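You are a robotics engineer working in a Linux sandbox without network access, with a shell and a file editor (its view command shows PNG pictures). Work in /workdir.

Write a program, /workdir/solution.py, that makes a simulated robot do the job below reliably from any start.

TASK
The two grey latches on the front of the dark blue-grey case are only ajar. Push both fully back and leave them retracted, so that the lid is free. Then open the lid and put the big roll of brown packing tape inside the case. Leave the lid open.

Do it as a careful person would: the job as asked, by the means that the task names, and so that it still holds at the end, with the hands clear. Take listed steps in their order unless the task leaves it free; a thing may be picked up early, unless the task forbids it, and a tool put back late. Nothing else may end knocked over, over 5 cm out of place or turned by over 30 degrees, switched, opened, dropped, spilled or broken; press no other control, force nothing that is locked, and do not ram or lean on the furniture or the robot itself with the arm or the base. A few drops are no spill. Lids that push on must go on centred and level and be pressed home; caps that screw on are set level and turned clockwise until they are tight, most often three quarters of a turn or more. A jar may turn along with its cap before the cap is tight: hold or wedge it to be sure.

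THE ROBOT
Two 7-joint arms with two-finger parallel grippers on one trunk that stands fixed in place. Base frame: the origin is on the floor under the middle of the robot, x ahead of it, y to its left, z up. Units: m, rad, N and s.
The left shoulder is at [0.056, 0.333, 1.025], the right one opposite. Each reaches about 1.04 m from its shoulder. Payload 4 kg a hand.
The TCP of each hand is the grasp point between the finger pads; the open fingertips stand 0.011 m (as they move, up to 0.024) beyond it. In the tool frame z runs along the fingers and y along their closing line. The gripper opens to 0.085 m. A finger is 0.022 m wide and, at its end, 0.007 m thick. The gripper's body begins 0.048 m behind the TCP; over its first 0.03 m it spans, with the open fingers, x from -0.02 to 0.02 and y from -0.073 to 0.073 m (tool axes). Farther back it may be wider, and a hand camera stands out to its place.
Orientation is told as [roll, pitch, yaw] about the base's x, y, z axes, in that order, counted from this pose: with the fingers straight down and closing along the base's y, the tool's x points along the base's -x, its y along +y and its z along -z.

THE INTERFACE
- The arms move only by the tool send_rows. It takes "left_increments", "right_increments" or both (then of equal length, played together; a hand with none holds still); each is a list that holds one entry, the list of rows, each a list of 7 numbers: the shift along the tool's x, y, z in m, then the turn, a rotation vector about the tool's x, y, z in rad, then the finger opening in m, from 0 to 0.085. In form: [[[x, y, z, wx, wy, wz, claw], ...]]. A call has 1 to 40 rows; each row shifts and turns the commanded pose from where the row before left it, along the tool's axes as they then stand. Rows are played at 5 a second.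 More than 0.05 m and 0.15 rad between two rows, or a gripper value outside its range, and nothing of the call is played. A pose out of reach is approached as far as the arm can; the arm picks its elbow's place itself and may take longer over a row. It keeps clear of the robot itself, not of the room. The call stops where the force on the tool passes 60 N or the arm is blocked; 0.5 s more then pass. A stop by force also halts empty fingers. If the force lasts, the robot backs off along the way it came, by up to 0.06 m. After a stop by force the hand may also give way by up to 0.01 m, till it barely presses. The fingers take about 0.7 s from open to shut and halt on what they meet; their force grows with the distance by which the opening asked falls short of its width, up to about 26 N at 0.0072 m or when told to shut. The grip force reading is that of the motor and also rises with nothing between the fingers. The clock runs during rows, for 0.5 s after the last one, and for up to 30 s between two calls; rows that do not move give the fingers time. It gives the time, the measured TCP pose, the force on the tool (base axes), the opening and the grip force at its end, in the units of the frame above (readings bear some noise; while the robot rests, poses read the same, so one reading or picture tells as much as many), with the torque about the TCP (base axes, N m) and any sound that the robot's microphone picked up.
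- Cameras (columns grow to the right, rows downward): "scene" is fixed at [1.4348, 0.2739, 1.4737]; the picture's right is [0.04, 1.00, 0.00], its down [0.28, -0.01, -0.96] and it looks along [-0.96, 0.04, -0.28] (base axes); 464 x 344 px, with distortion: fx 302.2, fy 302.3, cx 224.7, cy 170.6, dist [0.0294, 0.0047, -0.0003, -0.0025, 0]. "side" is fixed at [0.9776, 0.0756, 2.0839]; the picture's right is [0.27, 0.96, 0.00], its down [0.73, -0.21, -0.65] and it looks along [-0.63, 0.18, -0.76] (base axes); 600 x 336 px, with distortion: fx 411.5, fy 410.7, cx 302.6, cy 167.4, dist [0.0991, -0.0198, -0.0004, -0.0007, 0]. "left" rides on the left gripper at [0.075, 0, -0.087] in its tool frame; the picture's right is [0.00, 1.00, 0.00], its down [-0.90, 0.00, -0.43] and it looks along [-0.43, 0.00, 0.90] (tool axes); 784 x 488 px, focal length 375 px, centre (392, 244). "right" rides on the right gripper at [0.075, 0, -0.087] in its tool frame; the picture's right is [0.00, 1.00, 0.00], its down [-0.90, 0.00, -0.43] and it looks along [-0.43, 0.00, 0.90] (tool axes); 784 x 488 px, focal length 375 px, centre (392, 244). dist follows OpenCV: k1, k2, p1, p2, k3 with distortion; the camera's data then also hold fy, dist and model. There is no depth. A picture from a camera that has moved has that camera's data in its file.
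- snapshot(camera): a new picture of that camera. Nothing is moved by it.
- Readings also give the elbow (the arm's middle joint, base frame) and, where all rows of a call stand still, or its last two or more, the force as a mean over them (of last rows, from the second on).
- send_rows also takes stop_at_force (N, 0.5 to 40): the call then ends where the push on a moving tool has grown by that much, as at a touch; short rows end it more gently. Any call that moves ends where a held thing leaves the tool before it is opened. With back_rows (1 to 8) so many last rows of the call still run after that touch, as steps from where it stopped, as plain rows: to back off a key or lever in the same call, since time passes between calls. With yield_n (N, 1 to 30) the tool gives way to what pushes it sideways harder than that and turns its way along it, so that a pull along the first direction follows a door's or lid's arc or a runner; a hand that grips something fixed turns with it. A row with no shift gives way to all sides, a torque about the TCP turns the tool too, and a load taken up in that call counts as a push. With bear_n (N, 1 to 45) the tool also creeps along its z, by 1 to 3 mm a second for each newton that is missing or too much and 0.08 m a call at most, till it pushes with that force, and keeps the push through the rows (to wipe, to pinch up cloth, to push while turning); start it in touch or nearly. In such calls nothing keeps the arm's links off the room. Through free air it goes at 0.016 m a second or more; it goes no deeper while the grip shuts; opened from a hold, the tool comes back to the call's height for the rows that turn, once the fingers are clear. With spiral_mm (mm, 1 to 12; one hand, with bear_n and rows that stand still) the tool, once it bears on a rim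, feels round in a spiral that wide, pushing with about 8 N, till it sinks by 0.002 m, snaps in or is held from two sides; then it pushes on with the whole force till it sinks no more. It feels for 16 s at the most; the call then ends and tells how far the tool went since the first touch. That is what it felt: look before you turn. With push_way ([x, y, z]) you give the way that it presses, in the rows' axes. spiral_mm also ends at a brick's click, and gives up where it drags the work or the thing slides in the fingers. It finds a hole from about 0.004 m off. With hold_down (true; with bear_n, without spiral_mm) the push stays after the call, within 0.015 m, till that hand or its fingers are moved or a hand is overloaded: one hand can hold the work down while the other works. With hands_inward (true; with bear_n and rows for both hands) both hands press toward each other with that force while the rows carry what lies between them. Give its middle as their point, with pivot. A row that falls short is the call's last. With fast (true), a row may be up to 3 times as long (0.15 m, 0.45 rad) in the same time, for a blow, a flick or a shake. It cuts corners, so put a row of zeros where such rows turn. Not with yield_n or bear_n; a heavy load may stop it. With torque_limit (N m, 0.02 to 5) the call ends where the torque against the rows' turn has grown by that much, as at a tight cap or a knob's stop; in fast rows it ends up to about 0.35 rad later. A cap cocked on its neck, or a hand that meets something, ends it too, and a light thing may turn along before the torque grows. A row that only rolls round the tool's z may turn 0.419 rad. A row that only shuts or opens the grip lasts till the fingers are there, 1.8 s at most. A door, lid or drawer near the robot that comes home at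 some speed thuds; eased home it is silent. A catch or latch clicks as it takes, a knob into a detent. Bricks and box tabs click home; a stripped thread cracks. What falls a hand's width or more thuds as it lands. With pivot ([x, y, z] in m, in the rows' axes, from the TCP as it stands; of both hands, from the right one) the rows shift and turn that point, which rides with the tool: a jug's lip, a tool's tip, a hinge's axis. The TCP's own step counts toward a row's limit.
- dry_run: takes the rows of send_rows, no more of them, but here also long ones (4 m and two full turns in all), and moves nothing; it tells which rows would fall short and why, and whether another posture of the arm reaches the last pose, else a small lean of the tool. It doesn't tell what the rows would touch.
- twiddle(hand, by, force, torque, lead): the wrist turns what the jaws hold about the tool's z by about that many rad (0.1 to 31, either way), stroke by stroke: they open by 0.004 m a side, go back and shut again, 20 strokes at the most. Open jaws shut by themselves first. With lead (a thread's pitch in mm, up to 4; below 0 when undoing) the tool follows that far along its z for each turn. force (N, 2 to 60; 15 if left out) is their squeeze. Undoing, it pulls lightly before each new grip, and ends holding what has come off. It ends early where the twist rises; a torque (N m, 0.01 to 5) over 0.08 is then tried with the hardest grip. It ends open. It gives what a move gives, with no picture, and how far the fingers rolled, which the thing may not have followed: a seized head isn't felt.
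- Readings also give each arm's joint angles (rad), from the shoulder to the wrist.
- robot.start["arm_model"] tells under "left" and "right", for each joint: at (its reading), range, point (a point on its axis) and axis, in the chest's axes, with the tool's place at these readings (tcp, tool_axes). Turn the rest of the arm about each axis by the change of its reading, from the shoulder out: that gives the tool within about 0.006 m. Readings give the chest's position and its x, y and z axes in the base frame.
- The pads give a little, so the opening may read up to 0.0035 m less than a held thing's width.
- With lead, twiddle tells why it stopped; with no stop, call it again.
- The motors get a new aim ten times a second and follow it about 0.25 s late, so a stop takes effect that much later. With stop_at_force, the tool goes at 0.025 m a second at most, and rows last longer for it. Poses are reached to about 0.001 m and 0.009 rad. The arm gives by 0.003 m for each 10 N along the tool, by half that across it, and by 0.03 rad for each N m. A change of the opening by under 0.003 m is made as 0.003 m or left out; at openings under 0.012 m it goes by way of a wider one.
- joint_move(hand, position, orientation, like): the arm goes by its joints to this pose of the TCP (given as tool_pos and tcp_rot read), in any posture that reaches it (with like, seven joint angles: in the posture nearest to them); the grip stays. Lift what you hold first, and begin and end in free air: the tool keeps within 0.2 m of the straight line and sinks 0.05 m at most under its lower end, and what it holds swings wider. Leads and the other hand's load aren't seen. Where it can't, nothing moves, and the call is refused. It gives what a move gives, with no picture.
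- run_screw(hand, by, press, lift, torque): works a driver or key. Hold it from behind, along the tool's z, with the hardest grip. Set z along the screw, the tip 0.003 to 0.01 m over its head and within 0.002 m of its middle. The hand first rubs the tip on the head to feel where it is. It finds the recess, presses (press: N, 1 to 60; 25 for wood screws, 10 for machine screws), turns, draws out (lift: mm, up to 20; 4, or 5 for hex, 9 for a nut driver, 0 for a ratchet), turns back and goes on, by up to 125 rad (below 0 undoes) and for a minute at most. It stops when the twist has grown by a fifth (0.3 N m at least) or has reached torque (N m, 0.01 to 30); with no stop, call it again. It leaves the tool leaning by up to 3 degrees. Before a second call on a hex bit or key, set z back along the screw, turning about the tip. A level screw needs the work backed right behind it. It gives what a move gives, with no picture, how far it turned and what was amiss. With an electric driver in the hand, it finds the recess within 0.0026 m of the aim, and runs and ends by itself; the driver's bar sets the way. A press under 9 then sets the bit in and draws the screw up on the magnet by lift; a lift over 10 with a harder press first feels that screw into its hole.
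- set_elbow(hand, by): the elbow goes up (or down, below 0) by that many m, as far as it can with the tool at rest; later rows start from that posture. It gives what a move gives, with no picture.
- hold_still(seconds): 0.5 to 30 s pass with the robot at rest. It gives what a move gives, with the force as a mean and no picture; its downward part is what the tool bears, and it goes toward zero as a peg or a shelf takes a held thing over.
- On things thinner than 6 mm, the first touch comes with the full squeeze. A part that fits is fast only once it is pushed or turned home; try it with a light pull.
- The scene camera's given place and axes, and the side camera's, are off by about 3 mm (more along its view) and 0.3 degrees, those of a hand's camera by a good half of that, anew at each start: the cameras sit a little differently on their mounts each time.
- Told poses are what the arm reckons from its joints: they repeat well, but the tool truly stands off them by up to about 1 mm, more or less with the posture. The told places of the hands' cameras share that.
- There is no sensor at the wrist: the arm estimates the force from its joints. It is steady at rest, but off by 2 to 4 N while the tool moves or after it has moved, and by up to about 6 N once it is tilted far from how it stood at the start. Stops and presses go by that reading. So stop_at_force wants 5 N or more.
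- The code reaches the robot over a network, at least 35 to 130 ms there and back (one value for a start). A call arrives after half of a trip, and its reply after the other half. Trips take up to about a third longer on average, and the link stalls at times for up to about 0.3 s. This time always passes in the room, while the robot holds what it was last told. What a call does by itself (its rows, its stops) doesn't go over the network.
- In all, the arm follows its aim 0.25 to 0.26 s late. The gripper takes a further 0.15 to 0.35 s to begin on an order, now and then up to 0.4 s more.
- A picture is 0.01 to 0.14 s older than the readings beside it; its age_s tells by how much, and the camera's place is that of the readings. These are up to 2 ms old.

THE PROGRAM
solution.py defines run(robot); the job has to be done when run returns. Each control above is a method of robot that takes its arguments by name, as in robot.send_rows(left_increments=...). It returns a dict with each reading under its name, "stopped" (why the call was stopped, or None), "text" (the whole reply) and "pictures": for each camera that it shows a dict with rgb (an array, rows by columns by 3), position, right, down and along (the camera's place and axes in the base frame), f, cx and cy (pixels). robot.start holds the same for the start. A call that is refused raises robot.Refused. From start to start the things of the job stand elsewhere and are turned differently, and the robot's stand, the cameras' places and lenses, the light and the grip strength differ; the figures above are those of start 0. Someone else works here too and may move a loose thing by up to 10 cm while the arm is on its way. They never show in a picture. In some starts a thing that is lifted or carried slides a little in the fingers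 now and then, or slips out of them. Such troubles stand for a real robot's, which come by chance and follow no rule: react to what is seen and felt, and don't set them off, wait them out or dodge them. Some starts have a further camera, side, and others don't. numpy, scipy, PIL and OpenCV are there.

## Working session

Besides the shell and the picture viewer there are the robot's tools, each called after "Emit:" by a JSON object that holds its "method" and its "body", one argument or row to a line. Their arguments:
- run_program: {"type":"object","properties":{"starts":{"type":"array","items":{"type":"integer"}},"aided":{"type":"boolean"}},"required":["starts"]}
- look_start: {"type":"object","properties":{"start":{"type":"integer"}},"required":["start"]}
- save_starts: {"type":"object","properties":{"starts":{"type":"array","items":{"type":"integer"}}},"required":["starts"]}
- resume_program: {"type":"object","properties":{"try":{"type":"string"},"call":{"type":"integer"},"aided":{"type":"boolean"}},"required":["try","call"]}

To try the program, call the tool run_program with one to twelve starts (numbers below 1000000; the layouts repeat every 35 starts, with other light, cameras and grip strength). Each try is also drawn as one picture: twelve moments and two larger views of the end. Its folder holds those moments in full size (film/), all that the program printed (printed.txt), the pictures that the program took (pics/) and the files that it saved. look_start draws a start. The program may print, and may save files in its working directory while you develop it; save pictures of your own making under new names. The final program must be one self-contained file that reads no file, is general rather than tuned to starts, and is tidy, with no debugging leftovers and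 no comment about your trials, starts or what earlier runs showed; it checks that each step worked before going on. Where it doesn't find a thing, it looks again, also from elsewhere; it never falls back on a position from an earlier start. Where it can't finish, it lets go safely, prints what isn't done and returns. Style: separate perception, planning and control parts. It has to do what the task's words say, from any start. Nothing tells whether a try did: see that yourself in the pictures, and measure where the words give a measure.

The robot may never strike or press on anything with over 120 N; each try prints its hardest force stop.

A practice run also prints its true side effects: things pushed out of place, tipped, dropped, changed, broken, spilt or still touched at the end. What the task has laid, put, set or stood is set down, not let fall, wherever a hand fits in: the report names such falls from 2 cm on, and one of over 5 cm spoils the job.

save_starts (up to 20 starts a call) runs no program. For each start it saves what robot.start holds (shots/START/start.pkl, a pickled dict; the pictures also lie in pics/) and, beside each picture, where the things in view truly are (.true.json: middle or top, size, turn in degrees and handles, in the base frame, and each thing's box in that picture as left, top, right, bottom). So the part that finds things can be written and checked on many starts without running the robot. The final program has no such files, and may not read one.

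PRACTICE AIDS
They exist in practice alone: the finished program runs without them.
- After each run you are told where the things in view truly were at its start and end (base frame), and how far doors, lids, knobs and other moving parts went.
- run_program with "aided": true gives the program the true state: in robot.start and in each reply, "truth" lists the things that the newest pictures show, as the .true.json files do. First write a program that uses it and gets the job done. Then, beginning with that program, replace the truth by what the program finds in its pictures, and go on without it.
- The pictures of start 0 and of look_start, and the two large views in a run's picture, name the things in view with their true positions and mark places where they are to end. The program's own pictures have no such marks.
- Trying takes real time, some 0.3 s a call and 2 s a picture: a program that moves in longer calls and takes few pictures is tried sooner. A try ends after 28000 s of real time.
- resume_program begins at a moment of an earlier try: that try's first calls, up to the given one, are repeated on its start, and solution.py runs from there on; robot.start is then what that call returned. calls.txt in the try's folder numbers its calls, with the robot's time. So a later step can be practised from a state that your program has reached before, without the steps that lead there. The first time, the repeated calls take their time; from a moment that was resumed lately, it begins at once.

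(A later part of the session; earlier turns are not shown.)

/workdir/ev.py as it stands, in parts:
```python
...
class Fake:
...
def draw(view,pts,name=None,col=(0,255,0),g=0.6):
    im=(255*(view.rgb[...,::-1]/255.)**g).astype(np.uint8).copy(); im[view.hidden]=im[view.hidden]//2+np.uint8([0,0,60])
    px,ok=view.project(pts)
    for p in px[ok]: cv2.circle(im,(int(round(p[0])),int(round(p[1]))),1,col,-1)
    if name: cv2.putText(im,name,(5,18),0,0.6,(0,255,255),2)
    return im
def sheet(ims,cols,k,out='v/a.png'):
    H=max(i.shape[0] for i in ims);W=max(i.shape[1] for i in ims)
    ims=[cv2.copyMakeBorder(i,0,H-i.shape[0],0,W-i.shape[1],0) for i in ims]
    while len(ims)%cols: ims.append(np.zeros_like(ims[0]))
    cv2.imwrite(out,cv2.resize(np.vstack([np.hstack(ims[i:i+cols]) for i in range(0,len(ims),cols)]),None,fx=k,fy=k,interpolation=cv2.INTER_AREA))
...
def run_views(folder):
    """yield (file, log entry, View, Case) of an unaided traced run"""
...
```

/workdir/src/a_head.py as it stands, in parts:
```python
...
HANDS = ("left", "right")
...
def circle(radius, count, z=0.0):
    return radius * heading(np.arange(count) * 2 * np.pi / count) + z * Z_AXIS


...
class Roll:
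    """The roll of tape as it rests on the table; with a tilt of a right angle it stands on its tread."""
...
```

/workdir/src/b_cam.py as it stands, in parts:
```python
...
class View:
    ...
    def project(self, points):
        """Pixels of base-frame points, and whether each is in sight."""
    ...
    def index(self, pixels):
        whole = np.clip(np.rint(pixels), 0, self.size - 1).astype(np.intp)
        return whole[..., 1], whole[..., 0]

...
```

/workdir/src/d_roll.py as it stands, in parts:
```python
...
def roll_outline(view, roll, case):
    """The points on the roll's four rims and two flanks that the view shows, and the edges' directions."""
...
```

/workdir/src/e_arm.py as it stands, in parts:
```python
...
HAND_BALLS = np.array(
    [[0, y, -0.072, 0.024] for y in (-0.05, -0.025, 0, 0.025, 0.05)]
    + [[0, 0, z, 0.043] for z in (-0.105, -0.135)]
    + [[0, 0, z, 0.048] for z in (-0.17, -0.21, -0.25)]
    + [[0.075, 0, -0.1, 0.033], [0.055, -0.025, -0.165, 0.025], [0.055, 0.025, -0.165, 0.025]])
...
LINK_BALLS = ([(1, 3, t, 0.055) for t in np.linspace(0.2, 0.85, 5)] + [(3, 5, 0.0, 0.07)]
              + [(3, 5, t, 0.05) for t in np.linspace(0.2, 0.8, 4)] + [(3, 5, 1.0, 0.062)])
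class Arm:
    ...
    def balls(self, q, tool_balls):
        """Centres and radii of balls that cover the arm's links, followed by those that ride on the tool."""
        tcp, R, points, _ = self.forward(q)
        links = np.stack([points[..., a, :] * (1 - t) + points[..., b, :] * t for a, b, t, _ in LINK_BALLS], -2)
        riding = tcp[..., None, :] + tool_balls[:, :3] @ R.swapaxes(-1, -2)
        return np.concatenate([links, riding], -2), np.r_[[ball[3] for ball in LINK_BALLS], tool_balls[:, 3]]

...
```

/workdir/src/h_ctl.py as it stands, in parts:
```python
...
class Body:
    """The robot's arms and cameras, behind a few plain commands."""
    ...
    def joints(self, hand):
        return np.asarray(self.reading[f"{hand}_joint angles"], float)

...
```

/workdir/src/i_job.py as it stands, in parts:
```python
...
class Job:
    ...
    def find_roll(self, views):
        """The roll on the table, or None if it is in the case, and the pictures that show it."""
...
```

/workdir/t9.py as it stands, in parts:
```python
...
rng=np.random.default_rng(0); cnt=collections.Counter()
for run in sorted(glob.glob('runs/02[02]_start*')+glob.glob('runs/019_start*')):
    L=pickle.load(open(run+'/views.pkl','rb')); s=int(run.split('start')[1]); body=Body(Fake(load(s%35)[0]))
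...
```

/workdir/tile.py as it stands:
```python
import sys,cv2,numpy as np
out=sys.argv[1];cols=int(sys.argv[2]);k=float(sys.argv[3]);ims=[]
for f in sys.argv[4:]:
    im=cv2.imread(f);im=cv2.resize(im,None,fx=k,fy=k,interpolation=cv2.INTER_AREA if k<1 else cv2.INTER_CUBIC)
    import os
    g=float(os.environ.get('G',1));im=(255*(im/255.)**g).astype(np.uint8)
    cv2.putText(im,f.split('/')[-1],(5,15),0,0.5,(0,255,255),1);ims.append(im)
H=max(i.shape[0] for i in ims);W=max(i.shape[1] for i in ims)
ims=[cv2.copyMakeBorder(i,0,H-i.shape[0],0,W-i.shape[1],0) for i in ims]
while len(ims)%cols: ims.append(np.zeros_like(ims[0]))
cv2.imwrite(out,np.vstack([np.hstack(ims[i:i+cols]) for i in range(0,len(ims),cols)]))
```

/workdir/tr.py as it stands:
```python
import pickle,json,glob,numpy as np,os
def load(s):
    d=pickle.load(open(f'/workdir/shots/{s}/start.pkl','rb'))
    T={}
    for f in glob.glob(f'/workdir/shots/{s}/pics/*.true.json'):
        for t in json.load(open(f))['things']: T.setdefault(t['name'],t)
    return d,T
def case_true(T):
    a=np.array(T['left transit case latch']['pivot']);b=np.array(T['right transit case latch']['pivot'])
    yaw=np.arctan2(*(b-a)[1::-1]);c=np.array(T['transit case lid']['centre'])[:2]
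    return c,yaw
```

Emit:
{"method": "run_program", "body": {
  "starts": [62,63,64,65,66,67,68,69]
}}

```text
start 62: the program ran to its end; ended at 158 s after 72 calls; force stops 0; side effects: none; picture: runs/024_start62/film.png
truly, at the start (base frame, m): left transit case latch middle [0.595, -0.04, 1.035], turned to 25.0 degrees (shut 0.0, open 80.0); right transit case latch middle [0.855, -0.04, 1.035], turned to 25.0 degrees (shut 0.0, open 80.0); transit case lid middle [0.725, 0.112, 1.102], turned to -0.0 degrees (shut 0.0, open 105.0); packing tape roll middle [0.729, -0.396, 0.824], turned 178.0 degrees; transit case middle [0.725, 0.105, 0.925], turned 0.0 degrees
truly, at the end (base frame, m): left transit case latch middle [0.595, -0.043, 1.016], turned to 80.0 degrees (shut 0.0, open 80.0); right transit case latch middle [0.855, -0.043, 1.016], turned to 80.0 degrees (shut 0.0, open 80.0); transit case lid middle [0.724, 0.334, 1.168], turned to 105.0 degrees (shut 0.0, open 105.0); packing tape roll middle [0.753, 0.151, 0.832], turned -147.0 degrees; transit case middle [0.725, 0.106, 0.925], turned 0.0 degrees
truly, parts that move: left transit case latch turns from 0 (shut) to 80 (open) degrees: 25 at the start, 25 to 80 on the way, 80 at the end; right transit case latch turns from 0 (shut) to 80 (open) degrees: 25 at the start, 25 to 80 on the way, 80 at the end; transit case lid turns from 0 (shut) to 105 (open) degrees: -0 at the start, -0 to 105 on the way, 105 at the end
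t0 325 r 0.25 0.04    L-0.13 20: 0.85 (0.40)measure True (0.7254 0.1137 0.15 lid 0)
t16 121 r 0.77 0.52  ev 0.61 lid 0   L-0.13 25: 0.77 (0.28)   L-0.13 75: 0.80 (0.31)latch True (0.7250 0.1132 0.09 lid 0)
t35 36 r 0.90 0.73  ev 0.59 lid 0   L+0.13 25: 0.95 (0.79)   L+0.13 80: 0.91 (0.58)latch True (0.7248 0.1129 0.04 lid 0)
t47 860 l 0.84 0.04  ev 0.33 lid 0 ev 0.74 lid 105roll (array([ 0.727, -0.395,  0.824]), 0, 0)
t98 47 r 2.25 1.36 pick False w 0.0517
roll (array([ 0.663, -0.433,  0.824]), -1, 0)
t121 42 r 2.23 1.13 pick True w 0.0199
  t144 to over False place 6.5 err [0. 0. 0.] F [-0.4, -2.6, -1.1] w 0.000 stopped in row 29 (right hand): the held thing lef ['heard: thud']
roll None
t146 384 r 0.32 0.16  ev 0.82 lid 105   L-0.13 80: 0.89 (0.59)   L+0.13 80: 0.53 (0.33)Done: both latches are retracted, the lid is open and the roll is in the case.
cpu 28

start 63: the program ran to its end; ended at 139 s after 63 calls; force stops 0; side effects: none; picture: runs/024_start63/film.png
truly, at the start (base frame, m): left transit case latch middle [0.555, -0.408, 1.035], turned to 25.0 degrees (shut 0.0, open 80.0); right transit case latch middle [0.726, -0.604, 1.035], turned to 25.0 degrees (shut 0.0, open 80.0); transit case lid middle [0.755, -0.406, 1.102], turned to -0.0 degrees (shut 0.0, open 105.0); packing tape roll middle [0.367, -0.665, 0.824], turned -148.0 degrees; transit case middle [0.75, -0.41, 0.925], turned -49.0 degrees
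truly, at the end (base frame, m): left transit case latch middle [0.553, -0.41, 1.016], turned to 80.0 degrees (shut 0.0, open 80.0); right transit case latch middle [0.724, -0.606, 1.016], turned to 80.0 degrees (shut 0.0, open 80.0); transit case lid middle [0.922, -0.26, 1.168], turned to 105.0 degrees (shut 0.0, open 105.0); packing tape roll middle [0.687, -0.393, 0.832], turned 104.0 degrees; transit case middle [0.75, -0.41, 0.925], turned -49.0 degrees
truly, parts that move: left transit case latch turns from 0 (shut) to 80 (open) degrees: 25 at the start, 25 to 80 on the way, 80 at the end; right transit case latch turns from 0 (shut) to 80 (open) degrees: 25 at the start, 25 to 80 on the way, 80 at the end; transit case lid turns from 0 (shut) to 105 (open) degrees: -0 at the start, -0 to 105 on the way, 105 at the end
t0 355 r 0.09 0.04    L-0.13 25: 0.76 (0.48)measure True (0.7558 -0.4056 311.12 lid 0)
t11 91 r 0.82 0.52  ev 0.66 lid 0   L-0.13 25: 0.75 (0.29)   L-0.13 80: 0.76 (0.40)latch True (0.7579 -0.4069 310.99 lid 0)
t31 72 r 0.69 0.63  ev 0.67 lid 0   L+0.13 25: 1.03 (0.67)   L+0.13 75: 0.87 (0.56)latch True (0.7579 -0.4064 311.03 lid 0)
t44 54 l 1.68 0.41  ev 0.59 lid 0 ev 0.77 lid 105roll (array([ 0.367, -0.664,  0.824]), 0, 0)
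t84 400 r 0.81 0.71 pick True w 0.0208
 ev 0.75 lid 105 set 1 roll None
t129 399 r 0.21 0.08  ev 0.81 lid 105   L-0.13 75: 0.80 (0.24)   L+0.13 80: 0.47 (0.25)Done: both latches are retracted, the lid is open and the roll is in the case.
cpu 17

start 64: the program ran to its end; ended at 265 s after 138 calls; force stops 0; side effects: none; picture: runs/024_start64/film.png
truly, at the start (base frame, m): left transit case latch middle [0.495, 0.232, 1.035], turned to 25.0 degrees (shut 0.0, open 80.0); right transit case latch middle [0.755, 0.232, 1.035], turned to 25.0 degrees (shut 0.0, open 80.0); transit case lid middle [0.625, 0.384, 1.102], turned to -0.0 degrees (shut 0.0, open 105.0); packing tape roll middle [0.573, -0.159, 0.824], turned 151.0 degrees; transit case middle [0.625, 0.377, 0.925], turned 0.0 degrees
truly, at the end (base frame, m): left transit case latch middle [0.495, 0.228, 1.016], turned to 80.0 degrees (shut 0.0, open 80.0); right transit case latch middle [0.755, 0.229, 1.016], turned to 80.0 degrees (shut 0.0, open 80.0); transit case lid middle [0.624, 0.606, 1.168], turned to 105.0 degrees (shut 0.0, open 105.0); packing tape roll middle [0.573, -0.159, 0.824], turned 151.0 degrees; transit case middle [0.625, 0.378, 0.925], turned 0.0 degrees
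truly, parts that move: left transit case latch turns from 0 (shut) to 80 (open) degrees: 25 at the start, 25 to 80 on the way, 80 at the end; right transit case latch turns from 0 (shut) to 80 (open) degrees: 25 at the start, 25 to 80 on the way, 80 at the end; transit case lid turns from 0 (shut) to 105 (open) degrees: -0 at the start, -0 to 105 on the way, 105 at the end
t0 451 r 0.30 0.18    L-0.13 20: 0.94 (0.58)measure True (0.6257 0.3826 0.05 lid 0)
t13 137 r 0.76 0.52  ev 0.70 lid 0   L-0.13 25: 0.74 (0.24)   L-0.13 75: 0.71 (0.29)latch True (0.6257 0.3853 -0.06 lid 0)
t32 77 r 0.89 0.73  ev 0.67 lid 0   L+0.13 25: 0.99 (0.90)   L+0.13 80: 0.89 (0.55)latch True (0.6254 0.3850 -0.10 lid 0)
t44 763 l 1.20 0.26  ev 0.60 lid 0 ev 0.78 lid 105roll (array([ 0.57 , -0.161,  0.824]), 0, 0)
t86 397 l 1.08 0.87 pick False w 0.0524
roll (array([ 0.573, -0.159,  0.824]), 0, 0)
t103 390 l 1.44 1.11 pick False w 0.0524
roll (array([ 0.572, -0.16 ,  0.824]), 0, 0)
t116 364 l 1.35 1.19 pick False w 0.0524
roll (array([ 0.573, -0.159,  0.824]), 0, 0)
t131 387 l 1.05 0.95 pick False w 0.0524
roll (array([ 0.572, -0.16 ,  0.824]), 0, 0)
t145 468 l 1.87 1.61 pick False w 0.0524
roll (array([ 0.573, -0.159,  0.824]), 0, 0)
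t158 363 l 1.24 1.15 pick False w 0.0524
roll (array([ 0.572, -0.16 ,  0.824]), 0, 0)
t171 375 l 1.29 1.12 pick False w 0.0524
roll (array([ 0.573, -0.159,  0.824]), 0, 0)
t184 420 l 1.17 1.05 pick False w 0.0524
roll (array([ 0.572, -0.16 ,  0.824]), 0, 0)
t198 425 l 1.58 1.44 pick False w 0.0524
roll (array([ 0.573, -0.159,  0.824]), 0, 0)
t213 391 l 1.20 0.76 pick False w 0.0524
roll (array([ 0.572, -0.16 ,  0.824]), 0, 0)
t226 366 l 1.21 1.09 pick False w 0.0524
roll (array([ 0.573, -0.159,  0.824]), 0, 0)
t239 459 l 1.32 1.04 pick False w 0.0524
Stopped: the roll is not in the case. Not done: put the roll inside; leave the latches retracted and the lid open.
cpu 92

start 65: the program ran to its end; ended at 159 s after 69 calls; force stops 0; side effects: none; picture: runs/024_start65/film.png
truly, at the start (base frame, m): left transit case latch middle [0.595, 0.206, 1.035], turned to 25.0 degrees (shut 0.0, open 80.0); right transit case latch middle [0.855, 0.206, 1.035], turned to 25.0 degrees (shut 0.0, open 80.0); transit case lid middle [0.725, 0.358, 1.102], turned to -0.0 degrees (shut 0.0, open 105.0); packing tape roll middle [0.553, 0.036, 0.824], turned -94.0 degrees; transit case middle [0.725, 0.351, 0.925], turned 0.0 degrees
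truly, at the end (base frame, m): left transit case latch middle [0.595, 0.203, 1.016], turned to 80.0 degrees (shut 0.0, open 80.0); right transit case latch middle [0.855, 0.203, 1.016], turned to 80.0 degrees (shut 0.0, open 80.0); transit case lid middle [0.725, 0.58, 1.168], turned to 105.0 degrees (shut 0.0, open 105.0); packing tape roll middle [0.671, 0.316, 0.832], turned -45.0 degrees; transit case middle [0.725, 0.352, 0.925], turned 0.0 degrees
truly, parts that move: left transit case latch turns from 0 (shut) to 80 (open) degrees: 25 at the start, 25 to 80 on the way, 80 at the end; right transit case latch turns from 0 (shut) to 80 (open) degrees: 25 at the start, 25 to 80 on the way, 80 at the end; transit case lid turns from 0 (shut) to 105 (open) degrees: -0 at the start, -0 to 105 on the way, 105 at the end
t0 416 r 0.32 0.24    L-0.13 25: 0.65 (0.29)measure True (0.7256 0.3587 -0.14 lid 0)
t11 135 r 0.79 0.52  ev 0.65 lid 0   L-0.13 25: 0.75 (0.25)   L-0.13 75: 0.77 (0.37)latch True (0.7272 0.3583 -0.19 lid 0)
t32 35 r 1.29 0.84  ev 0.67 lid 0   L+0.13 25: 0.78 (0.21)   L+0.13 80: 0.81 (0.35)latch True (0.7273 0.3579 -0.29 lid 0)
t47 763 l 1.02 0.25  ev 0.37 lid 0 ev 0.71 lid 105roll (array([0.552, 0.037, 0.824]), 0, 0)
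t98 403 l 0.63 0.48 pick True w 0.0200
 ev 0.66 lid 90 set 0 roll None
t137 474 r 0.26 0.13  ev 0.80 lid 105   L-0.13 80: 0.82 (0.58)   L+0.13 80: 0.67 (0.42)Done: both latches are retracted, the lid is open and the roll is in the case.
cpu 24

start 66: the program ran to its end; ended at 161 s after 70 calls; force stops 0; side effects: none; picture: runs/024_start66/film.png
truly, at the start (base frame, m): left transit case latch middle [0.386, 0.532, 1.035], turned to 25.0 degrees (shut 0.0, open 80.0); right transit case latch middle [0.549, 0.734, 1.035], turned to 25.0 degrees (shut 0.0, open 80.0); transit case lid middle [0.349, 0.728, 1.102], turned to -0.0 degrees (shut 0.0, open 105.0); packing tape roll middle [0.771, 0.32, 0.824], turned -47.0 degrees; transit case middle [0.354, 0.724, 0.925], turned 51.0 degrees
truly, at the end (base frame, m): left transit case latch middle [0.389, 0.53, 1.016], turned to 80.0 degrees (shut 0.0, open 80.0); right transit case latch middle [0.547, 0.736, 1.016], turned to 80.0 degrees (shut 0.0, open 80.0); transit case lid middle [0.169, 0.862, 1.168], turned to 105.0 degrees (shut 0.0, open 105.0); packing tape roll middle [0.331, 0.778, 0.832], turned -8.0 degrees; transit case middle [0.35, 0.723, 0.925], turned 52.0 degrees
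truly, parts that move: left transit case latch turns from 0 (shut) to 80 (open) degrees: 25 at the start, 25 to 80 on the way, 80 at the end; right transit case latch turns from 0 (shut) to 80 (open) degrees: 25 at the start, 25 to 80 on the way, 80 at the end; transit case lid turns from 0 (shut) to 105 (open) degrees: -0 at the start, -0 to 105 on the way, 105 at the end
t0 199 r 0.40 0.22    L-0.13 25: 0.62 (0.25)measure True (0.3491 0.7289 51.07 lid 0)
t23 102 l 1.12 0.73  ev 0.71 lid 0   L-0.13 25: 1.01 (0.80)   L-0.13 80: 0.89 (0.55)latch True (0.3488 0.7287 51.05 lid 0)
t52 39 l 0.92 0.73  ev 0.70 lid 0   L+0.13 25: 1.01 (0.86)   L+0.13 80: 0.91 (0.58)latch True (0.3484 0.7287 51.08 lid 0)
t64 495 l 1.63 0.78  ev 0.56 lid 0 ev 0.66 lid 105roll (array([0.771, 0.315, 0.824]), 0, 0)
t98 342 l 1.26 1.12 pick True w 0.0213
 ev 0.66 lid 105 set -0 roll None
t139 250 r 0.39 0.21  ev 0.71 lid 105   L-0.13 75: 0.78 (0.19)   L+0.13 75: 0.66 (0.23)Done: both latches are retracted, the lid is open and the roll is in the case.
cpu 23

start 67: the program ran to its end; ended at 158 s after 67 calls; force stops 0; side effects: none; picture: runs/024_start67/film.png
truly, at the start (base frame, m): left transit case latch middle [0.595, -0.058, 1.035], turned to 25.0 degrees (shut 0.0, open 80.0); right transit case latch middle [0.855, -0.058, 1.035], turned to 25.0 degrees (shut 0.0, open 80.0); transit case lid middle [0.725, 0.094, 1.102], turned to -0.0 degrees (shut 0.0, open 105.0); packing tape roll middle [0.613, -0.147, 0.824], turned 15.0 degrees; transit case middle [0.725, 0.087, 0.925], turned 0.0 degrees; parts bin middle [0.7, 0.4, 0.9], turned 90.0 degrees; parts carton middle [0.73, 0.4, 0.874], turned 91.0 degrees; parts carton middle [0.73, 0.322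, 0.862], turned 90.0 degrees
truly, at the end (base frame, m): left transit case latch middle [0.595, -0.061, 1.016], turned to 80.0 degrees (shut 0.0, open 80.0); right transit case latch middle [0.855, -0.061, 1.016], turned to 80.0 degrees (shut 0.0, open 80.0); transit case lid middle [0.725, 0.316, 1.168], turned to 105.0 degrees (shut 0.0, open 105.0); packing tape roll middle [0.642, 0.116, 0.832], turned 48.0 degrees; transit case middle [0.725, 0.088, 0.925], turned 0.0 degrees
truly, parts that move: left transit case latch turns from 0 (shut) to 80 (open) degrees: 25 at the start, 25 to 80 on the way, 80 at the end; right transit case latch turns from 0 (shut) to 80 (open) degrees: 25 at the start, 25 to 80 on the way, 80 at the end; transit case lid turns from 0 (shut) to 105 (open) degrees: -0 at the start, -0 to 105 on the way, 105 at the end
t0 316 r 0.25 0.04    L-0.13 20: 0.76 (0.36)measure True (0.7256 0.0948 0.05 lid 0)
t16 118 r 0.77 0.52  ev 0.72 lid 0   L-0.13 25: 0.73 (0.34)   L-0.13 75: 0.71 (0.31)latch True (0.7249 0.0948 0.05 lid 0)
t35 37 r 0.90 0.73  ev 0.68 lid 0   L+0.13 25: 0.99 (0.77)   L+0.13 75: 0.89 (0.51)latch True (0.7249 0.0949 0.03 lid 0)
t47 930 l 1.05 0.09  ev 0.49 lid 0 ev 0.78 lid 105roll (array([ 0.613, -0.147,  0.824]), 0, 0)
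t95 39 r 2.14 1.13 pick True w 0.0187
 ev 0.80 lid 105 set 2 roll None
t140 346 r 0.25 0.06  ev 0.81 lid 105   L-0.13 75: 0.89 (0.70)   L+0.13 75: 0.47 (0.21)Done: both latches are retracted, the lid is open and the roll is in the case.
cpu 24

start 68: the program ran to its end; ended at 347 s after 156 calls; force stops 0; side effects: none; picture: runs/024_start68/film.png
truly, at the start (base frame, m): left transit case latch middle [0.595, 0.137, 1.035], turned to 25.0 degrees (shut 0.0, open 80.0); right transit case latch middle [0.855, 0.137, 1.035], turned to 25.0 degrees (shut 0.0, open 80.0); transit case lid middle [0.725, 0.289, 1.102], turned to -0.0 degrees (shut 0.0, open 105.0); packing tape roll middle [0.649, -0.265, 0.824], turned 62.0 degrees; transit case middle [0.725, 0.282, 0.925], turned 0.0 degrees
truly, at the end (base frame, m): left transit case latch middle [0.595, 0.134, 1.016], turned to 80.0 degrees (shut 0.0, open 80.0); right transit case latch middle [0.855, 0.134, 1.016], turned to 80.0 degrees (shut 0.0, open 80.0); transit case lid middle [0.724, 0.511, 1.168], turned to 105.0 degrees (shut 0.0, open 105.0); packing tape roll middle [0.804, 0.317, 0.832], turned 21.0 degrees; transit case middle [0.725, 0.283, 0.925], turned 0.0 degrees
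truly, parts that move: left transit case latch turns from 0 (shut) to 80 (open) degrees: 25 at the start, 25 to 80 on the way, 80 at the end; right transit case latch turns from 0 (shut) to 80 (open) degrees: 25 at the start, 25 to 80 on the way, 80 at the end; transit case lid turns from 0 (shut) to 105 (open) degrees: -0 at the start, -0 to 105 on the way, 105 at the end
t0 396 r 0.31 0.06    L-0.13 25: 0.95 (0.73)measure True (0.7246 0.2904 0.05 lid 0)
t16 121 r 0.79 0.52  ev 0.65 lid 0   L-0.13 25: 0.72 (0.31)   L-0.13 75: 0.70 (0.24)latch True (0.7252 0.2906 0.14 lid 0)
t36 37 r 1.30 0.84  ev 0.65 lid 0   L+0.13 25: 0.72 (0.25)   L+0.13 80: 0.69 (0.36)latch True (0.7252 0.2905 0.11 lid 0)
t50 820 l 0.82 0.04  ev 0.39 lid 0 ev 0.78 lid 105roll (array([ 0.644, -0.264,  0.824]), 0, 0)
t98 35 l 2.66 1.43 pick True w 0.0220
  t122 to over False place 6.5 err [0. 0. 0.] F [1.8, -0.5, 0.1] w 0.000 stopped in row 24 (left hand): the held thing left ['heard: thud']
t126 176 l 0.11 0.04 roll (array([ 0.88 , -0.082,  0.857]), 96, 90)
t138 0 [] t138 85 r 2.04 1.87 pick True w 0.0236
 ev 0.73 lid 105 set 19 roll (array([0.843, 0.016, 0.824]), 21, 0)
t193 1 l 4.33 1.57 pick True w 0.0220
  t234 to over False place 6.5 err [0. 0. 0.] F [2.1, 0.4, 1.9] w 0.000 stopped in row 13 (left hand): the held thing left ['heard: thud']
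roll (array([ 0.967, -0.027,  0.824]), 0, 0)
t238 0 [] t238 35 r 3.18 2.11 pick True w 0.0240
 ev 0.73 lid 105 set 5 roll (array([0.782, 0.009, 0.824]), 0, 0)
t287 7 l 1.89 1.36 pick True w 0.0212
  t322 to over False place 6.5 err [0. 0. 0.] F [1.4, 0.0, 0.9] w 0.000 stopped in row 24 (left hand): the held thing left ['heard: thud, thud']
roll None
t325 455 r 0.21 0.05  ev 0.76 lid 105   L-0.13 80: 0.95 (0.71)   L+0.13 80: 0.59 (0.23)Done: both latches are retracted, the lid is open and the roll is in the case.
cpu 48

start 69: the program ran to its end; ended at 148 s after 66 calls; force stops 0; side effects: none; picture: runs/024_start69/film.png
truly, at the start (base frame, m): left transit case latch middle [0.528, -0.411, 1.035], turned to 25.0 degrees (shut 0.0, open 80.0); right transit case latch middle [0.711, -0.595, 1.035], turned to 25.0 degrees (shut 0.0, open 80.0); transit case lid middle [0.727, -0.396, 1.102], turned to -0.0 degrees (shut 0.0, open 105.0); packing tape roll middle [0.371, -0.59, 0.824], turned 18.0 degrees; transit case middle [0.722, -0.401, 0.925], turned -45.0 degrees
truly, at the end (base frame, m): left transit case latch middle [0.525, -0.414, 1.016], turned to 80.0 degrees (shut 0.0, open 80.0); right transit case latch middle [0.709, -0.598, 1.016], turned to 80.0 degrees (shut 0.0, open 80.0); transit case lid middle [0.883, -0.239, 1.168], turned to 105.0 degrees (shut 0.0, open 105.0); packing tape roll middle [0.703, -0.339, 0.832], turned 52.0 degrees; transit case middle [0.722, -0.4, 0.925], turned -45.0 degrees
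truly, parts that move: left transit case latch turns from 0 (shut) to 80 (open) degrees: 25 at the start, 25 to 80 on the way, 80 at the end; right transit case latch turns from 0 (shut) to 80 (open) degrees: 25 at the start, 25 to 80 on the way, 80 at the end; transit case lid turns from 0 (shut) to 105 (open) degrees: -0 at the start, -0 to 105 on the way, 105 at the end
t0 357 r 0.10 0.04    L-0.13 25: 0.65 (0.29)measure True (0.7235 -0.3945 314.66 lid 0)
t15 81 r 0.78 0.52  ev 0.66 lid 0   L-0.13 25: 0.72 (0.29)   L-0.13 75: 0.69 (0.31)latch True (0.7273 -0.3953 315.19 lid 0)
t30 58 r 0.95 0.63  ev 0.71 lid 0   L+0.13 25: 1.00 (0.62)   L+0.13 80: 0.88 (0.56)latch True (0.7272 -0.3939 315.21 lid 0)
t50 56 l 1.43 0.21  ev 0.71 lid 0 ev 0.81 lid 105roll (array([ 0.37 , -0.589,  0.824]), 0, 0)
t91 536 r 0.73 0.61 pick True w 0.0208
 ev 0.74 lid 105 set 1 roll None
t138 356 r 0.25 0.10  ev 0.78 lid 105   L-0.13 80: 0.84 (0.66)   L+0.13 80: 0.63 (0.10)Done: both latches are retracted, the lid is open and the roll is in the case.
cpu 18
```

```bash
cd /workdir; grep -B1 -h "held thing" runs/01[7-9]*/printed.txt runs/02*/printed.txt | cut -c1-150 | grep -v '^--'; grep -l "held thing" runs/01[7-9]*/printed.txt runs/02*/printed.txt | tr '\n' ' '; cat > u5.py <<'E'
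exec(open('ev.py').read())
V=list(run_views('runs/024_start64')); ims=[]; n=0
for f,e,v,c in V:
    if e['by'][0]=='line_up':
        s,r=find_roll([v],c,near=Roll(.572,-.16)); print(f[-14:],round(s,2),r.origin*1000,np.degrees(r.tilt), e['reading']['left_tool_pos'])
        ims.append(draw(v,roll_outline(v,r,c)[0],f[-13:-4],g=1)); n+=1
        if n==6: break
sheet(ims,3,0.55)
E
python3 u5.py
```

```text
t111 880 r 0.42 0.26 pick True w 0.0205
 ev 0.75 lid 105  t140 to lower False place 7.5 err [0. 0. 0.] F [-0.2, -0.5, -1.7] w 0.000 stopped in row 8 (right hand): the held thing left ['heard
t89 225 r 0.95 0.73 pick True w 0.0209
 ev 0.81 lid 105  t121 to lower False place 6.5 err [0. 0. 0.] F [0.8, -0.9, -2.1] w 0.000 stopped in row 4 (right hand): the held thing left ['heard:
t96 514 r 0.83 0.64 pick True w 0.0208
  t125 to over False place 4.5 err [0. 0. 0.] F [-0.3, -3.5, -1.7] w 0.000 stopped in row 12 (right hand): the held thing lef ['heard: thud']
t100 712 l 0.98 0.64 pick True w 0.0196
  t137 to over False place 5.5 err [0. 0. 0.] F [0.4, 1.4, 0.0] w 0.000 stopped in row 30 (left hand): the held thing left ['heard: thud']
t151 0 [] t151 106 r 2.03 1.92 pick True w 0.0231
 ev 0.78 lid 105  t185 to lower False place 7.5 err [0. 0. 0.] F [-0.4, -2.0, 2.9] w 0.000 stopped in row 5 (right hand): the held thing left []
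t189 13 r 2.95 1.33 pick True w 0.0218
  t211 to over False place 4.5 err [0. 0. 0.] F [0.4, -1.0, 0.2] w 0.000 stopped in row 6 (right hand): the held thing left ['heard: thud']
t217 13 r 2.01 1.15 pick True w 0.0207
  t240 to over False place 5.5 err [0. 0. 0.] F [0.7, -0.5, -0.6] w 0.000 stopped in row 25 (right hand): the held thing lef ['heard: thud, thud']
t184 436 r 1.16 0.89 pick True w 0.0192
  t216 to over False place 5.5 err [0. 0. 0.] F [-1.0, 2.4, 0.4] w 0.000 stopped in row 29 (right hand): the held thing lef ['heard: thud']
t183 118 r 2.02 1.70 pick True w 0.0209
  t214 to over False place 5.5 err [0. 0. 0.] F [-0.5, 0.4, 1.1] w 0.000 stopped in row 13 (right hand): the held thing lef ['heard: thud']
t117 528 r 1.40 1.31 pick True w 0.0226
  t137 to lower False place 5.5 err [0. 0. 0.] F [-1.5, -3.1, 0.8] w 0.000 stopped in row 16 (right hand): the held thing lef ['heard: thud']
t121 42 r 2.23 1.13 pick True w 0.0199
  t144 to over False place 6.5 err [0. 0. 0.] F [-0.4, -2.6, -1.1] w 0.000 stopped in row 29 (right hand): the held thing lef ['heard: thud']
t98 35 l 2.66 1.43 pick True w 0.0220
  t122 to over False place 6.5 err [0. 0. 0.] F [1.8, -0.5, 0.1] w 0.000 stopped in row 24 (left hand): the held thing left ['heard: thud']
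t193 1 l 4.33 1.57 pick True w 0.0220
  t234 to over False place 6.5 err [0. 0. 0.] F [2.1, 0.4, 1.9] w 0.000 stopped in row 13 (left hand): the held thing left ['heard: thud']
t287 7 l 1.89 1.36 pick True w 0.0212
  t322 to over False place 6.5 err [0. 0. 0.] F [1.4, 0.0, 0.9] w 0.000 stopped in row 24 (left hand): the held thing left ['heard: thud, thud']
runs/019_start49/printed.txt runs/020_start52/printed.txt runs/020_start55/printed.txt runs/020_start58/printed.txt runs/022_start27/printed.txt runs/022_start3/printed.txt runs/023_start28/printed.txt runs/023_start30/printed.txt runs/024_start62/printed.txt runs/024_start68/printed.txt s/055_left.png 0.15 [783.5 -69.6 859.1] 50.0 [0.5129, -0.1772, 0.9592]
s/064_left.png 0.06 [698.7 -98.3 857. ] 90.0 [0.6009, -0.1067, 0.959]
s/074_left.png 0.1 [532.  -89.2 857. ] 90.0 [0.5073, -0.191, 0.9552]
s/084_left.png 0.05 [593.5 -60.8 857. ] 90.0 [0.5821, -0.0999, 0.9589]
s/093_left.png 0.07 [565.2 -68.9 857. ] 90.0 [0.5173, -0.184, 0.9597]
s/102_left.png 0.03 [619.2 -43.8 824. ] 0.0 [0.5941, -0.103, 0.9595]
```

View /workdir/v/a.png

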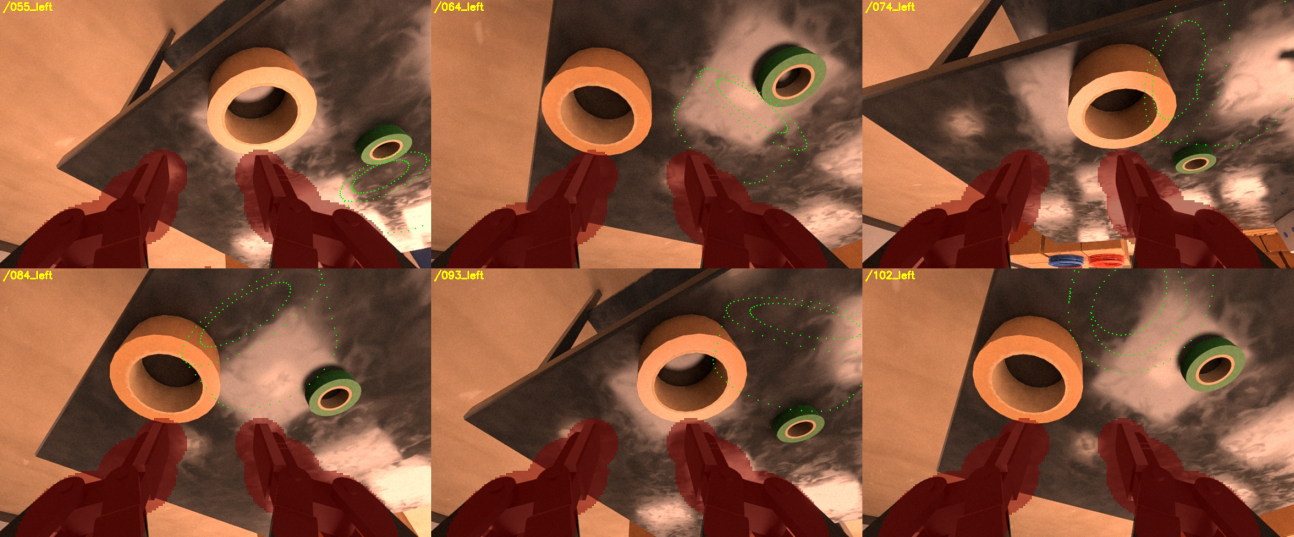

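```bash
cd /workdir; cat > w1.py <<'E'
exec(open('ev.py').read())
np.set_printoptions(precision=2,floatmode='fixed')
def chroma(v,mask_or_px):
    L=v.log[mask_or_px]; 
    if len(L)<5: return np.array([np.nan]*3)
    return np.array([np.median(L[:,0]-L[:,2]),np.median(L[:,0]-L[:,1]),np.median(L[:,1])])
rows=[]
for run in sorted(glob.glob('runs/019_start*')+glob.glob('runs/020_start*')+glob.glob('runs/024_start*')):
    s=int(run.split('start')[1]); st,T=load(s%35); body=Body(Fake(st)); rc=np.array(T['packing tape roll']['centre']); done=set()
    for f,e,v,c in run_views(run):
        cam=e['cam']
        if cam in done: continue
        if cam in HANDS and e['by'][0] not in('line_up','pick_up'): continue
        done.add(cam); body.reading=e['reading']
        if cam in HANDS:
            m=ndimage.binary_erosion(v.hidden,iterations=14); 
            ref=chroma(v,m)
        else:
            P=np.vstack([body.arms[h].balls(body.joints(h),HAND_BALLS)[0][:len(LINK_BALLS)] for h in HANDS]); hid=v.hidden; v.hidden=np.zeros_like(hid)
            P=(P[:,None]+np.vstack([np.eye(3),-np.eye(3)])*0.015).reshape(-1,3)
            px,ok=v.project(P); ref=chroma(v,v.index(px[ok])); v.hidden=hid
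        def at(P):
            px,ok=v.project(P); return chroma(v,v.index(px[ok]))
        roll=at(rc+circle(0.048,40,0.024)); table=at(rc+np.vstack([circle(r,30,-.024) for r in (.1,.12)]))
        if roll[0]-table[0]<0.15 and cam in HANDS: pass
        rows.append((s,cam,ref,roll,table))
pickle.dump(rows,open('v/wb.pkl','wb'))
for cam in ('scene','side','hand'):
    R=[r for r in rows if (r[1]==cam or (cam=='hand' and r[1] in HANDS))]
    R.sort(key=lambda r:r[2][0])
    print(cam)
    for s,c,ref,roll,table in R[:5]+R[len(R)//2:len(R)//2+2]+R[-5:]: print(' ',s,'ref',ref,'roll',roll,'table',table)
    A=np.array([[*r[2][:2],*r[3][:2],*r[4][:2]] for r in R]); print('std',np.nanstd(A,0),'roll-ref',np.nanmean(A[:,2:4]-A[:,:2],0),np.nanstd(A[:,2:4]-A[:,:2],0),'table-ref',np.nanmean(A[:,4:]-A[:,:2],0),np.nanstd(A[:,4:]-A[:,:2],0))
E
timeout 560 python3 w1.py
```

```text
scene
  46 ref [-0.08 -0.05  4.93] roll [0.49 0.17 5.11] table [-0.13 -0.09  4.17]
  47 ref [-0.05 -0.02  5.14] roll [0.49 0.21 5.00] table [-0.10 -0.05  4.03]
  57 ref [-0.03 -0.02  5.04] roll [0.40 0.17 5.21] table [-0.05 -0.03  4.62]
  50 ref [-0.00 -0.00  5.42] roll [0.45 0.15 5.38] table [-0.02 -0.02  4.35]
  67 ref [ 0.01 -0.01  5.02] roll [0.57 0.22 4.96] table [-0.03 -0.03  4.06]
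  52 ref [0.04 0.03 5.47] roll [0.49 0.21 4.95] table [0.01 0.00 4.20]
  66 ref [0.05 0.02 5.15] roll [0.56 0.23 5.17] table [ 0.03 -0.00  4.20]
  53 ref [0.11 0.08 5.03] roll [0.58 0.27 5.14] table [0.06 0.03 4.16]
  62 ref [0.13 0.07 4.98] roll [0.68 0.28 5.15] table [0.07 0.03 4.22]
  61 ref [0.13 0.07 5.24] roll [0.55 0.22 5.28] table [0.07 0.02 4.28]
  60 ref [0.14 0.07 5.33] roll [0.58 0.24 5.31] table [0.12 0.05 4.48]
  49 ref [0.15 0.06 5.46] roll [0.68 0.26 5.29] table [0.11 0.04 4.26]
std [0.06 0.03 0.08 0.04 0.06 0.03] roll-ref [0.50 0.20] [0.07 0.03] table-ref [-0.04 -0.03] [0.01 0.01]
side
  57 ref [-0.07 -0.04  5.36] roll [0.52 0.20 5.15] table [-0.09 -0.05  4.16]
  54 ref [-0.06 -0.02  5.10] roll [0.54 0.22 4.85] table [-0.08 -0.05  3.90]
  47 ref [-0.04 -0.01  4.94] roll [0.47 0.20 4.89] table [-0.07 -0.04  3.87]
  55 ref [-0.00 -0.02  4.84] roll [0.41 0.17 5.07] table [-0.05 -0.04  4.18]
  51 ref [ 0.01 -0.01  5.25] roll [0.54 0.20 5.06] table [-0.02 -0.04  4.02]
  78 ref [0.05 0.02 5.15] roll [0.55 0.23 5.11] table [ 0.03 -0.00  4.13]
  50 ref [0.05 0.02 5.35] roll [0.41 0.17 5.35] table [0.03 0.01 4.41]
  76 ref [0.08 0.03 5.38] roll [0.63 0.23 5.35] table [ 0.05 -0.00  4.37]
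  48 ref [0.11 0.06 5.14] roll [0.51 0.24 5.11] table [0.08 0.04 4.93]
  56 ref [0.11 0.04 5.46] roll [0.66 0.26 5.18] table [0.10 0.03 4.21]
  49 ref [0.11 0.04 5.13] roll [0.29 0.10 5.42] table [0.09 0.03 5.16]
  53 ref [0.13 0.08 5.19] roll [0.49 0.23 5.22] table [0.09 0.05 4.44]
std [0.06 0.03 0.09 0.04 0.06 0.03] roll-ref [0.48 0.20] [0.10 0.04] table-ref [-0.03 -0.02] [0.01 0.01]
hand
  67 ref [-0.03 -0.01  3.88] roll [0.55 0.23 5.10] table [-0.07 -0.03  4.14]
  47 ref [-0.03 -0.00  3.77] roll [0.59 0.25 5.01] table [-0.05 -0.02  3.98]
  54 ref [-0.01  0.00  3.42] roll [0.51 0.23 5.13] table [-0.04 -0.02  4.10]
  46 ref [-0.01  0.00  3.95] roll [0.53 0.23 5.07] table [-0.05 -0.03  4.02]
  68 ref [-0.00 -0.01  3.39] roll [nan nan nan] table [nan nan nan]
  78 ref [0.07 0.03 3.53] roll [0.39 0.17 5.26] table [ 0.01 -0.01  4.15]
  62 ref [0.07 0.02 4.00] roll [0.66 0.25 5.13] table [ 0.02 -0.02  4.15]
  76 ref [0.12 0.05 3.75] roll [0.38 0.15 5.38] table [0.06 0.01 4.31]
  49 ref [0.12 0.04 3.53] roll [0.65 0.26 5.21] table [0.09 0.01 4.17]
  56 ref [0.15 0.06 4.22] roll [0.56 0.20 5.35] table [0.09 0.01 4.26]
  61 ref [0.22 0.13 4.21] roll [0.19 0.10 4.69] table [0.13 0.06 4.24]
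  64 ref [0.59 0.35 3.63] roll [0.62 0.26 5.32] table [0.48 0.29 4.26]
std [0.11 0.07 0.17 0.07 0.10 0.06] roll-ref [0.42 0.16] [0.20 0.10] table-ref [-0.04 -0.03] [0.02 0.01]
```

```bash
cd /workdir; cat > w2.py <<'E'
exec(open('ev.py').read())
for run in sorted(glob.glob('runs/019_start*')+glob.glob('runs/020_start*')+glob.glob('runs/024_start*')):
    out={'left':[],'right':[]}
    for f,e,v,c in run_views(run):
        if e['cam'] in HANDS and len(out[e['cam']])<7:
            L=v.log[ndimage.binary_erosion(v.hidden,iterations=14)]
            out[e['cam']].append('%.2f'%np.median(L[:,0]-L[:,2]))
    print(run[-2:],' '.join(out['left']),'|',' '.join(out['right']),flush=True)
E
timeout 560 python3 w2.py; cd runs/024_start64/pics; ls *left.png | head; G=1 python3 /workdir/tile.py /workdir/v/a.png 3 0.5 $(ls *left.png | head -5) 000_right.png
```

```text
46 0.02 -0.02 -0.03 | 0.02 0.08 -0.02 -0.02 -0.01 -0.01 -0.03
47 -0.00 -0.05 0.04 | 0.00 0.02 -0.06 -0.06 -0.02 -0.02 -0.03
48 0.05 0.03 0.01 0.06 0.06 0.02 | 0.19 0.22 0.13 0.13 0.14 0.14
49 0.18 | 0.15 0.12 0.11 0.11 0.15 0.15 0.13
76 0.09 0.06 0.07 0.07 0.07 0.06 0.12 | 0.13 0.08 0.07
78 0.09 0.06 0.06 0.06 0.04 0.07 0.07 | 0.08 0.01 0.04 0.04 0.07 0.06 0.05
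50 0.11 0.10 0.10 0.08 0.08 0.11 0.12 | 0.11 0.07 0.07 0.07 0.11 0.09 0.13
51 0.08 -0.02 -0.01 | 0.05 0.00 0.01 0.01 -0.00 -0.00 0.00
52 0.10 0.03 0.03 | 0.11 0.15 0.07 0.07 0.08 0.08 0.08
53 0.12 0.09 0.09 | 0.06 0.13 0.04 0.04 0.06 0.06 0.03
54 0.06 -0.04 -0.04 | 0.05 0.08 0.00 -0.00 0.00 0.00 -0.01
55 0.07 -0.00 -0.01 0.04 -0.01 | 0.08 0.05 0.06 0.06 0.05 0.05 0.06
56 0.22 0.16 0.21 | 0.18 0.24 0.15 0.15 0.16 0.16 0.15
57 0.05 -0.05 -0.04 | 0.08 0.09 0.01 0.01 0.01 0.01 0.01
58 0.07 0.06 0.06 0.06 0.06 0.05 0.15 | 0.06 -0.01
59 0.09 0.01 0.01 | 0.12 0.15 0.04 0.04 0.05 0.05 0.06
60 0.16 0.08 0.08 | 0.10 0.12 0.07 0.07 0.09 0.09 0.11
61 0.23 0.21 0.20 0.22 0.23 0.21 | 0.10 0.15 0.06 0.06 0.06 0.06 0.03
62 0.18 0.14 0.13 | 0.09 0.16 0.06 0.06 0.08 0.08 0.07
63 0.10 0.04 0.12 | 0.09 0.13 0.04 0.04 0.06 0.06 0.04
64 0.54 0.52 0.63 0.59 0.59 0.55 0.55 | 0.06 0.09 0.00 0.00 0.01 0.01
65 0.03 0.02 0.01 0.04 0.04 0.01 | 0.05 0.13 0.01 0.01 0.03 0.03 0.07
66 0.04 0.03 0.03 0.03 0.03 0.03 0.02 | 0.02 -0.04 -0.04
67 0.01 -0.03 -0.04 | -0.01 0.07 -0.04 -0.04 -0.02 -0.02 -0.03
68 0.09 0.06 0.05 0.07 0.07 0.05 0.06 | 0.05 0.09 0.01 0.01 0.02 0.02 -0.00
69 -0.04 -0.11 -0.05 | 0.13 0.18 0.10 0.10 0.09 0.09 0.09
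000_left.png
037_left.png
046_left.png
055_left.png
057_left.png
064_left.png
066_left.png
074_left.png
076_left.png
084_left.png
```

View /workdir/v/a.png

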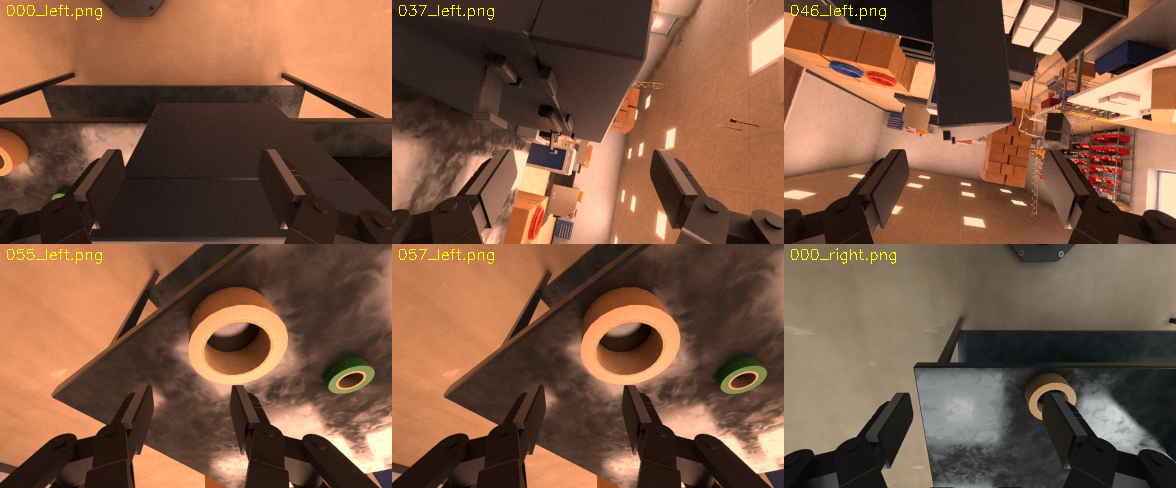

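Emit:
{"method": "save_starts", "body": {
  "starts": [1000,1001,1002,1003,1004,1005,1006,1007,1008,1009,1010,1011,1012,1013,1014,1015,1016,1017,1018,1019]
}}

```text
shots/1000: start.pkl, pics/000_scene.true.json, pics/000_right.true.json, pics/000_left.true.json, pics/000_side.true.json
shots/1001: start.pkl, pics/000_scene.true.json, pics/000_right.true.json, pics/000_left.true.json, pics/000_side.true.json
shots/1002: start.pkl, pics/000_scene.true.json, pics/000_right.true.json, pics/000_left.true.json, pics/000_side.true.json
shots/1003: start.pkl, pics/000_scene.true.json, pics/000_right.true.json, pics/000_left.true.json, pics/000_side.true.json
shots/1004: start.pkl, pics/000_scene.true.json, pics/000_right.true.json, pics/000_left.true.json, pics/000_side.true.json
shots/1005: start.pkl, pics/000_scene.true.json, pics/000_right.true.json, pics/000_left.true.json, pics/000_side.true.json
shots/1006: start.pkl, pics/000_scene.true.json, pics/000_right.true.json, pics/000_left.true.json, pics/000_side.true.json
shots/1007: start.pkl, pics/000_scene.true.json, pics/000_right.true.json, pics/000_left.true.json, pics/000_side.true.json
shots/1008: start.pkl, pics/000_scene.true.json, pics/000_right.true.json, pics/000_left.true.json, pics/000_side.true.json
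shots/1009: start.pkl, pics/000_scene.true.json, pics/000_right.true.json, pics/000_left.true.json, pics/000_side.true.json
shots/1010: start.pkl, pics/000_scene.true.json, pics/000_right.true.json, pics/000_left.true.json, pics/000_side.true.json
shots/1011: start.pkl, pics/000_scene.true.json, pics/000_right.true.json, pics/000_left.true.json, pics/000_side.true.json
shots/1012: start.pkl, pics/000_scene.true.json, pics/000_right.true.json, pics/000_left.true.json, pics/000_side.true.json
shots/1013: start.pkl, pics/000_scene.true.json, pics/000_right.true.json, pics/000_left.true.json, pics/000_side.true.json
shots/1014: start.pkl, pics/000_scene.true.json, pics/000_right.true.json, pics/000_left.true.json, pics/000_side.true.json
shots/1015: start.pkl, pics/000_scene.true.json, pics/000_right.true.json, pics/000_left.true.json, pics/000_side.true.json
shots/1016: start.pkl, pics/000_scene.true.json, pics/000_right.true.json, pics/000_left.true.json, pics/000_side.true.json
shots/1017: start.pkl, pics/000_scene.true.json, pics/000_right.true.json, pics/000_left.true.json, pics/000_side.true.json
shots/1018: start.pkl, pics/000_scene.true.json, pics/000_right.true.json, pics/000_left.true.json, pics/000_side.true.json
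shots/1019: start.pkl, pics/000_scene.true.json, pics/000_right.true.json, pics/000_left.true.json, pics/000_side.true.json
```

Emit:
{"method": "save_starts", "body": {
  "starts": [1020,1021,1022,1023,1024,1025,1026,1027,1028,1029,1030,1031,1032,1033,1034,1035,1036,1037,1038,1039]
}}

```text
shots/1020: start.pkl, pics/000_scene.true.json, pics/000_right.true.json, pics/000_left.true.json, pics/000_side.true.json
shots/1021: start.pkl, pics/000_scene.true.json, pics/000_right.true.json, pics/000_left.true.json, pics/000_side.true.json
shots/1022: start.pkl, pics/000_scene.true.json, pics/000_right.true.json, pics/000_left.true.json, pics/000_side.true.json
shots/1023: start.pkl, pics/000_scene.true.json, pics/000_right.true.json, pics/000_left.true.json, pics/000_side.true.json
shots/1024: start.pkl, pics/000_scene.true.json, pics/000_right.true.json, pics/000_left.true.json, pics/000_side.true.json
shots/1025: start.pkl, pics/000_scene.true.json, pics/000_right.true.json, pics/000_left.true.json, pics/000_side.true.json
shots/1026: start.pkl, pics/000_scene.true.json, pics/000_right.true.json, pics/000_left.true.json, pics/000_side.true.json
shots/1027: start.pkl, pics/000_scene.true.json, pics/000_right.true.json, pics/000_left.true.json, pics/000_side.true.json
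shots/1028: start.pkl, pics/000_scene.true.json, pics/000_right.true.json, pics/000_left.true.json, pics/000_side.true.json
shots/1029: start.pkl, pics/000_scene.true.json, pics/000_right.true.json, pics/000_left.true.json, pics/000_side.true.json
shots/1030: start.pkl, pics/000_scene.true.json, pics/000_right.true.json, pics/000_left.true.json, pics/000_side.true.json
shots/1031: start.pkl, pics/000_scene.true.json, pics/000_right.true.json, pics/000_left.true.json, pics/000_side.true.json
shots/1032: start.pkl, pics/000_scene.true.json, pics/000_right.true.json, pics/000_left.true.json, pics/000_side.true.json
shots/1033: start.pkl, pics/000_scene.true.json, pics/000_right.true.json, pics/000_left.true.json, pics/000_side.true.json
shots/1034: start.pkl, pics/000_scene.true.json, pics/000_right.true.json, pics/000_left.true.json, pics/000_side.true.json
shots/1035: start.pkl, pics/000_scene.true.json, pics/000_right.true.json, pics/000_left.true.json, pics/000_side.true.json
shots/1036: start.pkl, pics/000_scene.true.json, pics/000_right.true.json, pics/000_left.true.json, pics/000_side.true.json
shots/1037: start.pkl, pics/000_scene.true.json, pics/000_right.true.json, pics/000_left.true.json, pics/000_side.true.json
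shots/1038: start.pkl, pics/000_scene.true.json, pics/000_right.true.json, pics/000_left.true.json, pics/000_side.true.json
shots/1039: start.pkl, pics/000_scene.true.json, pics/000_right.true.json, pics/000_left.true.json, pics/000_side.true.json
```

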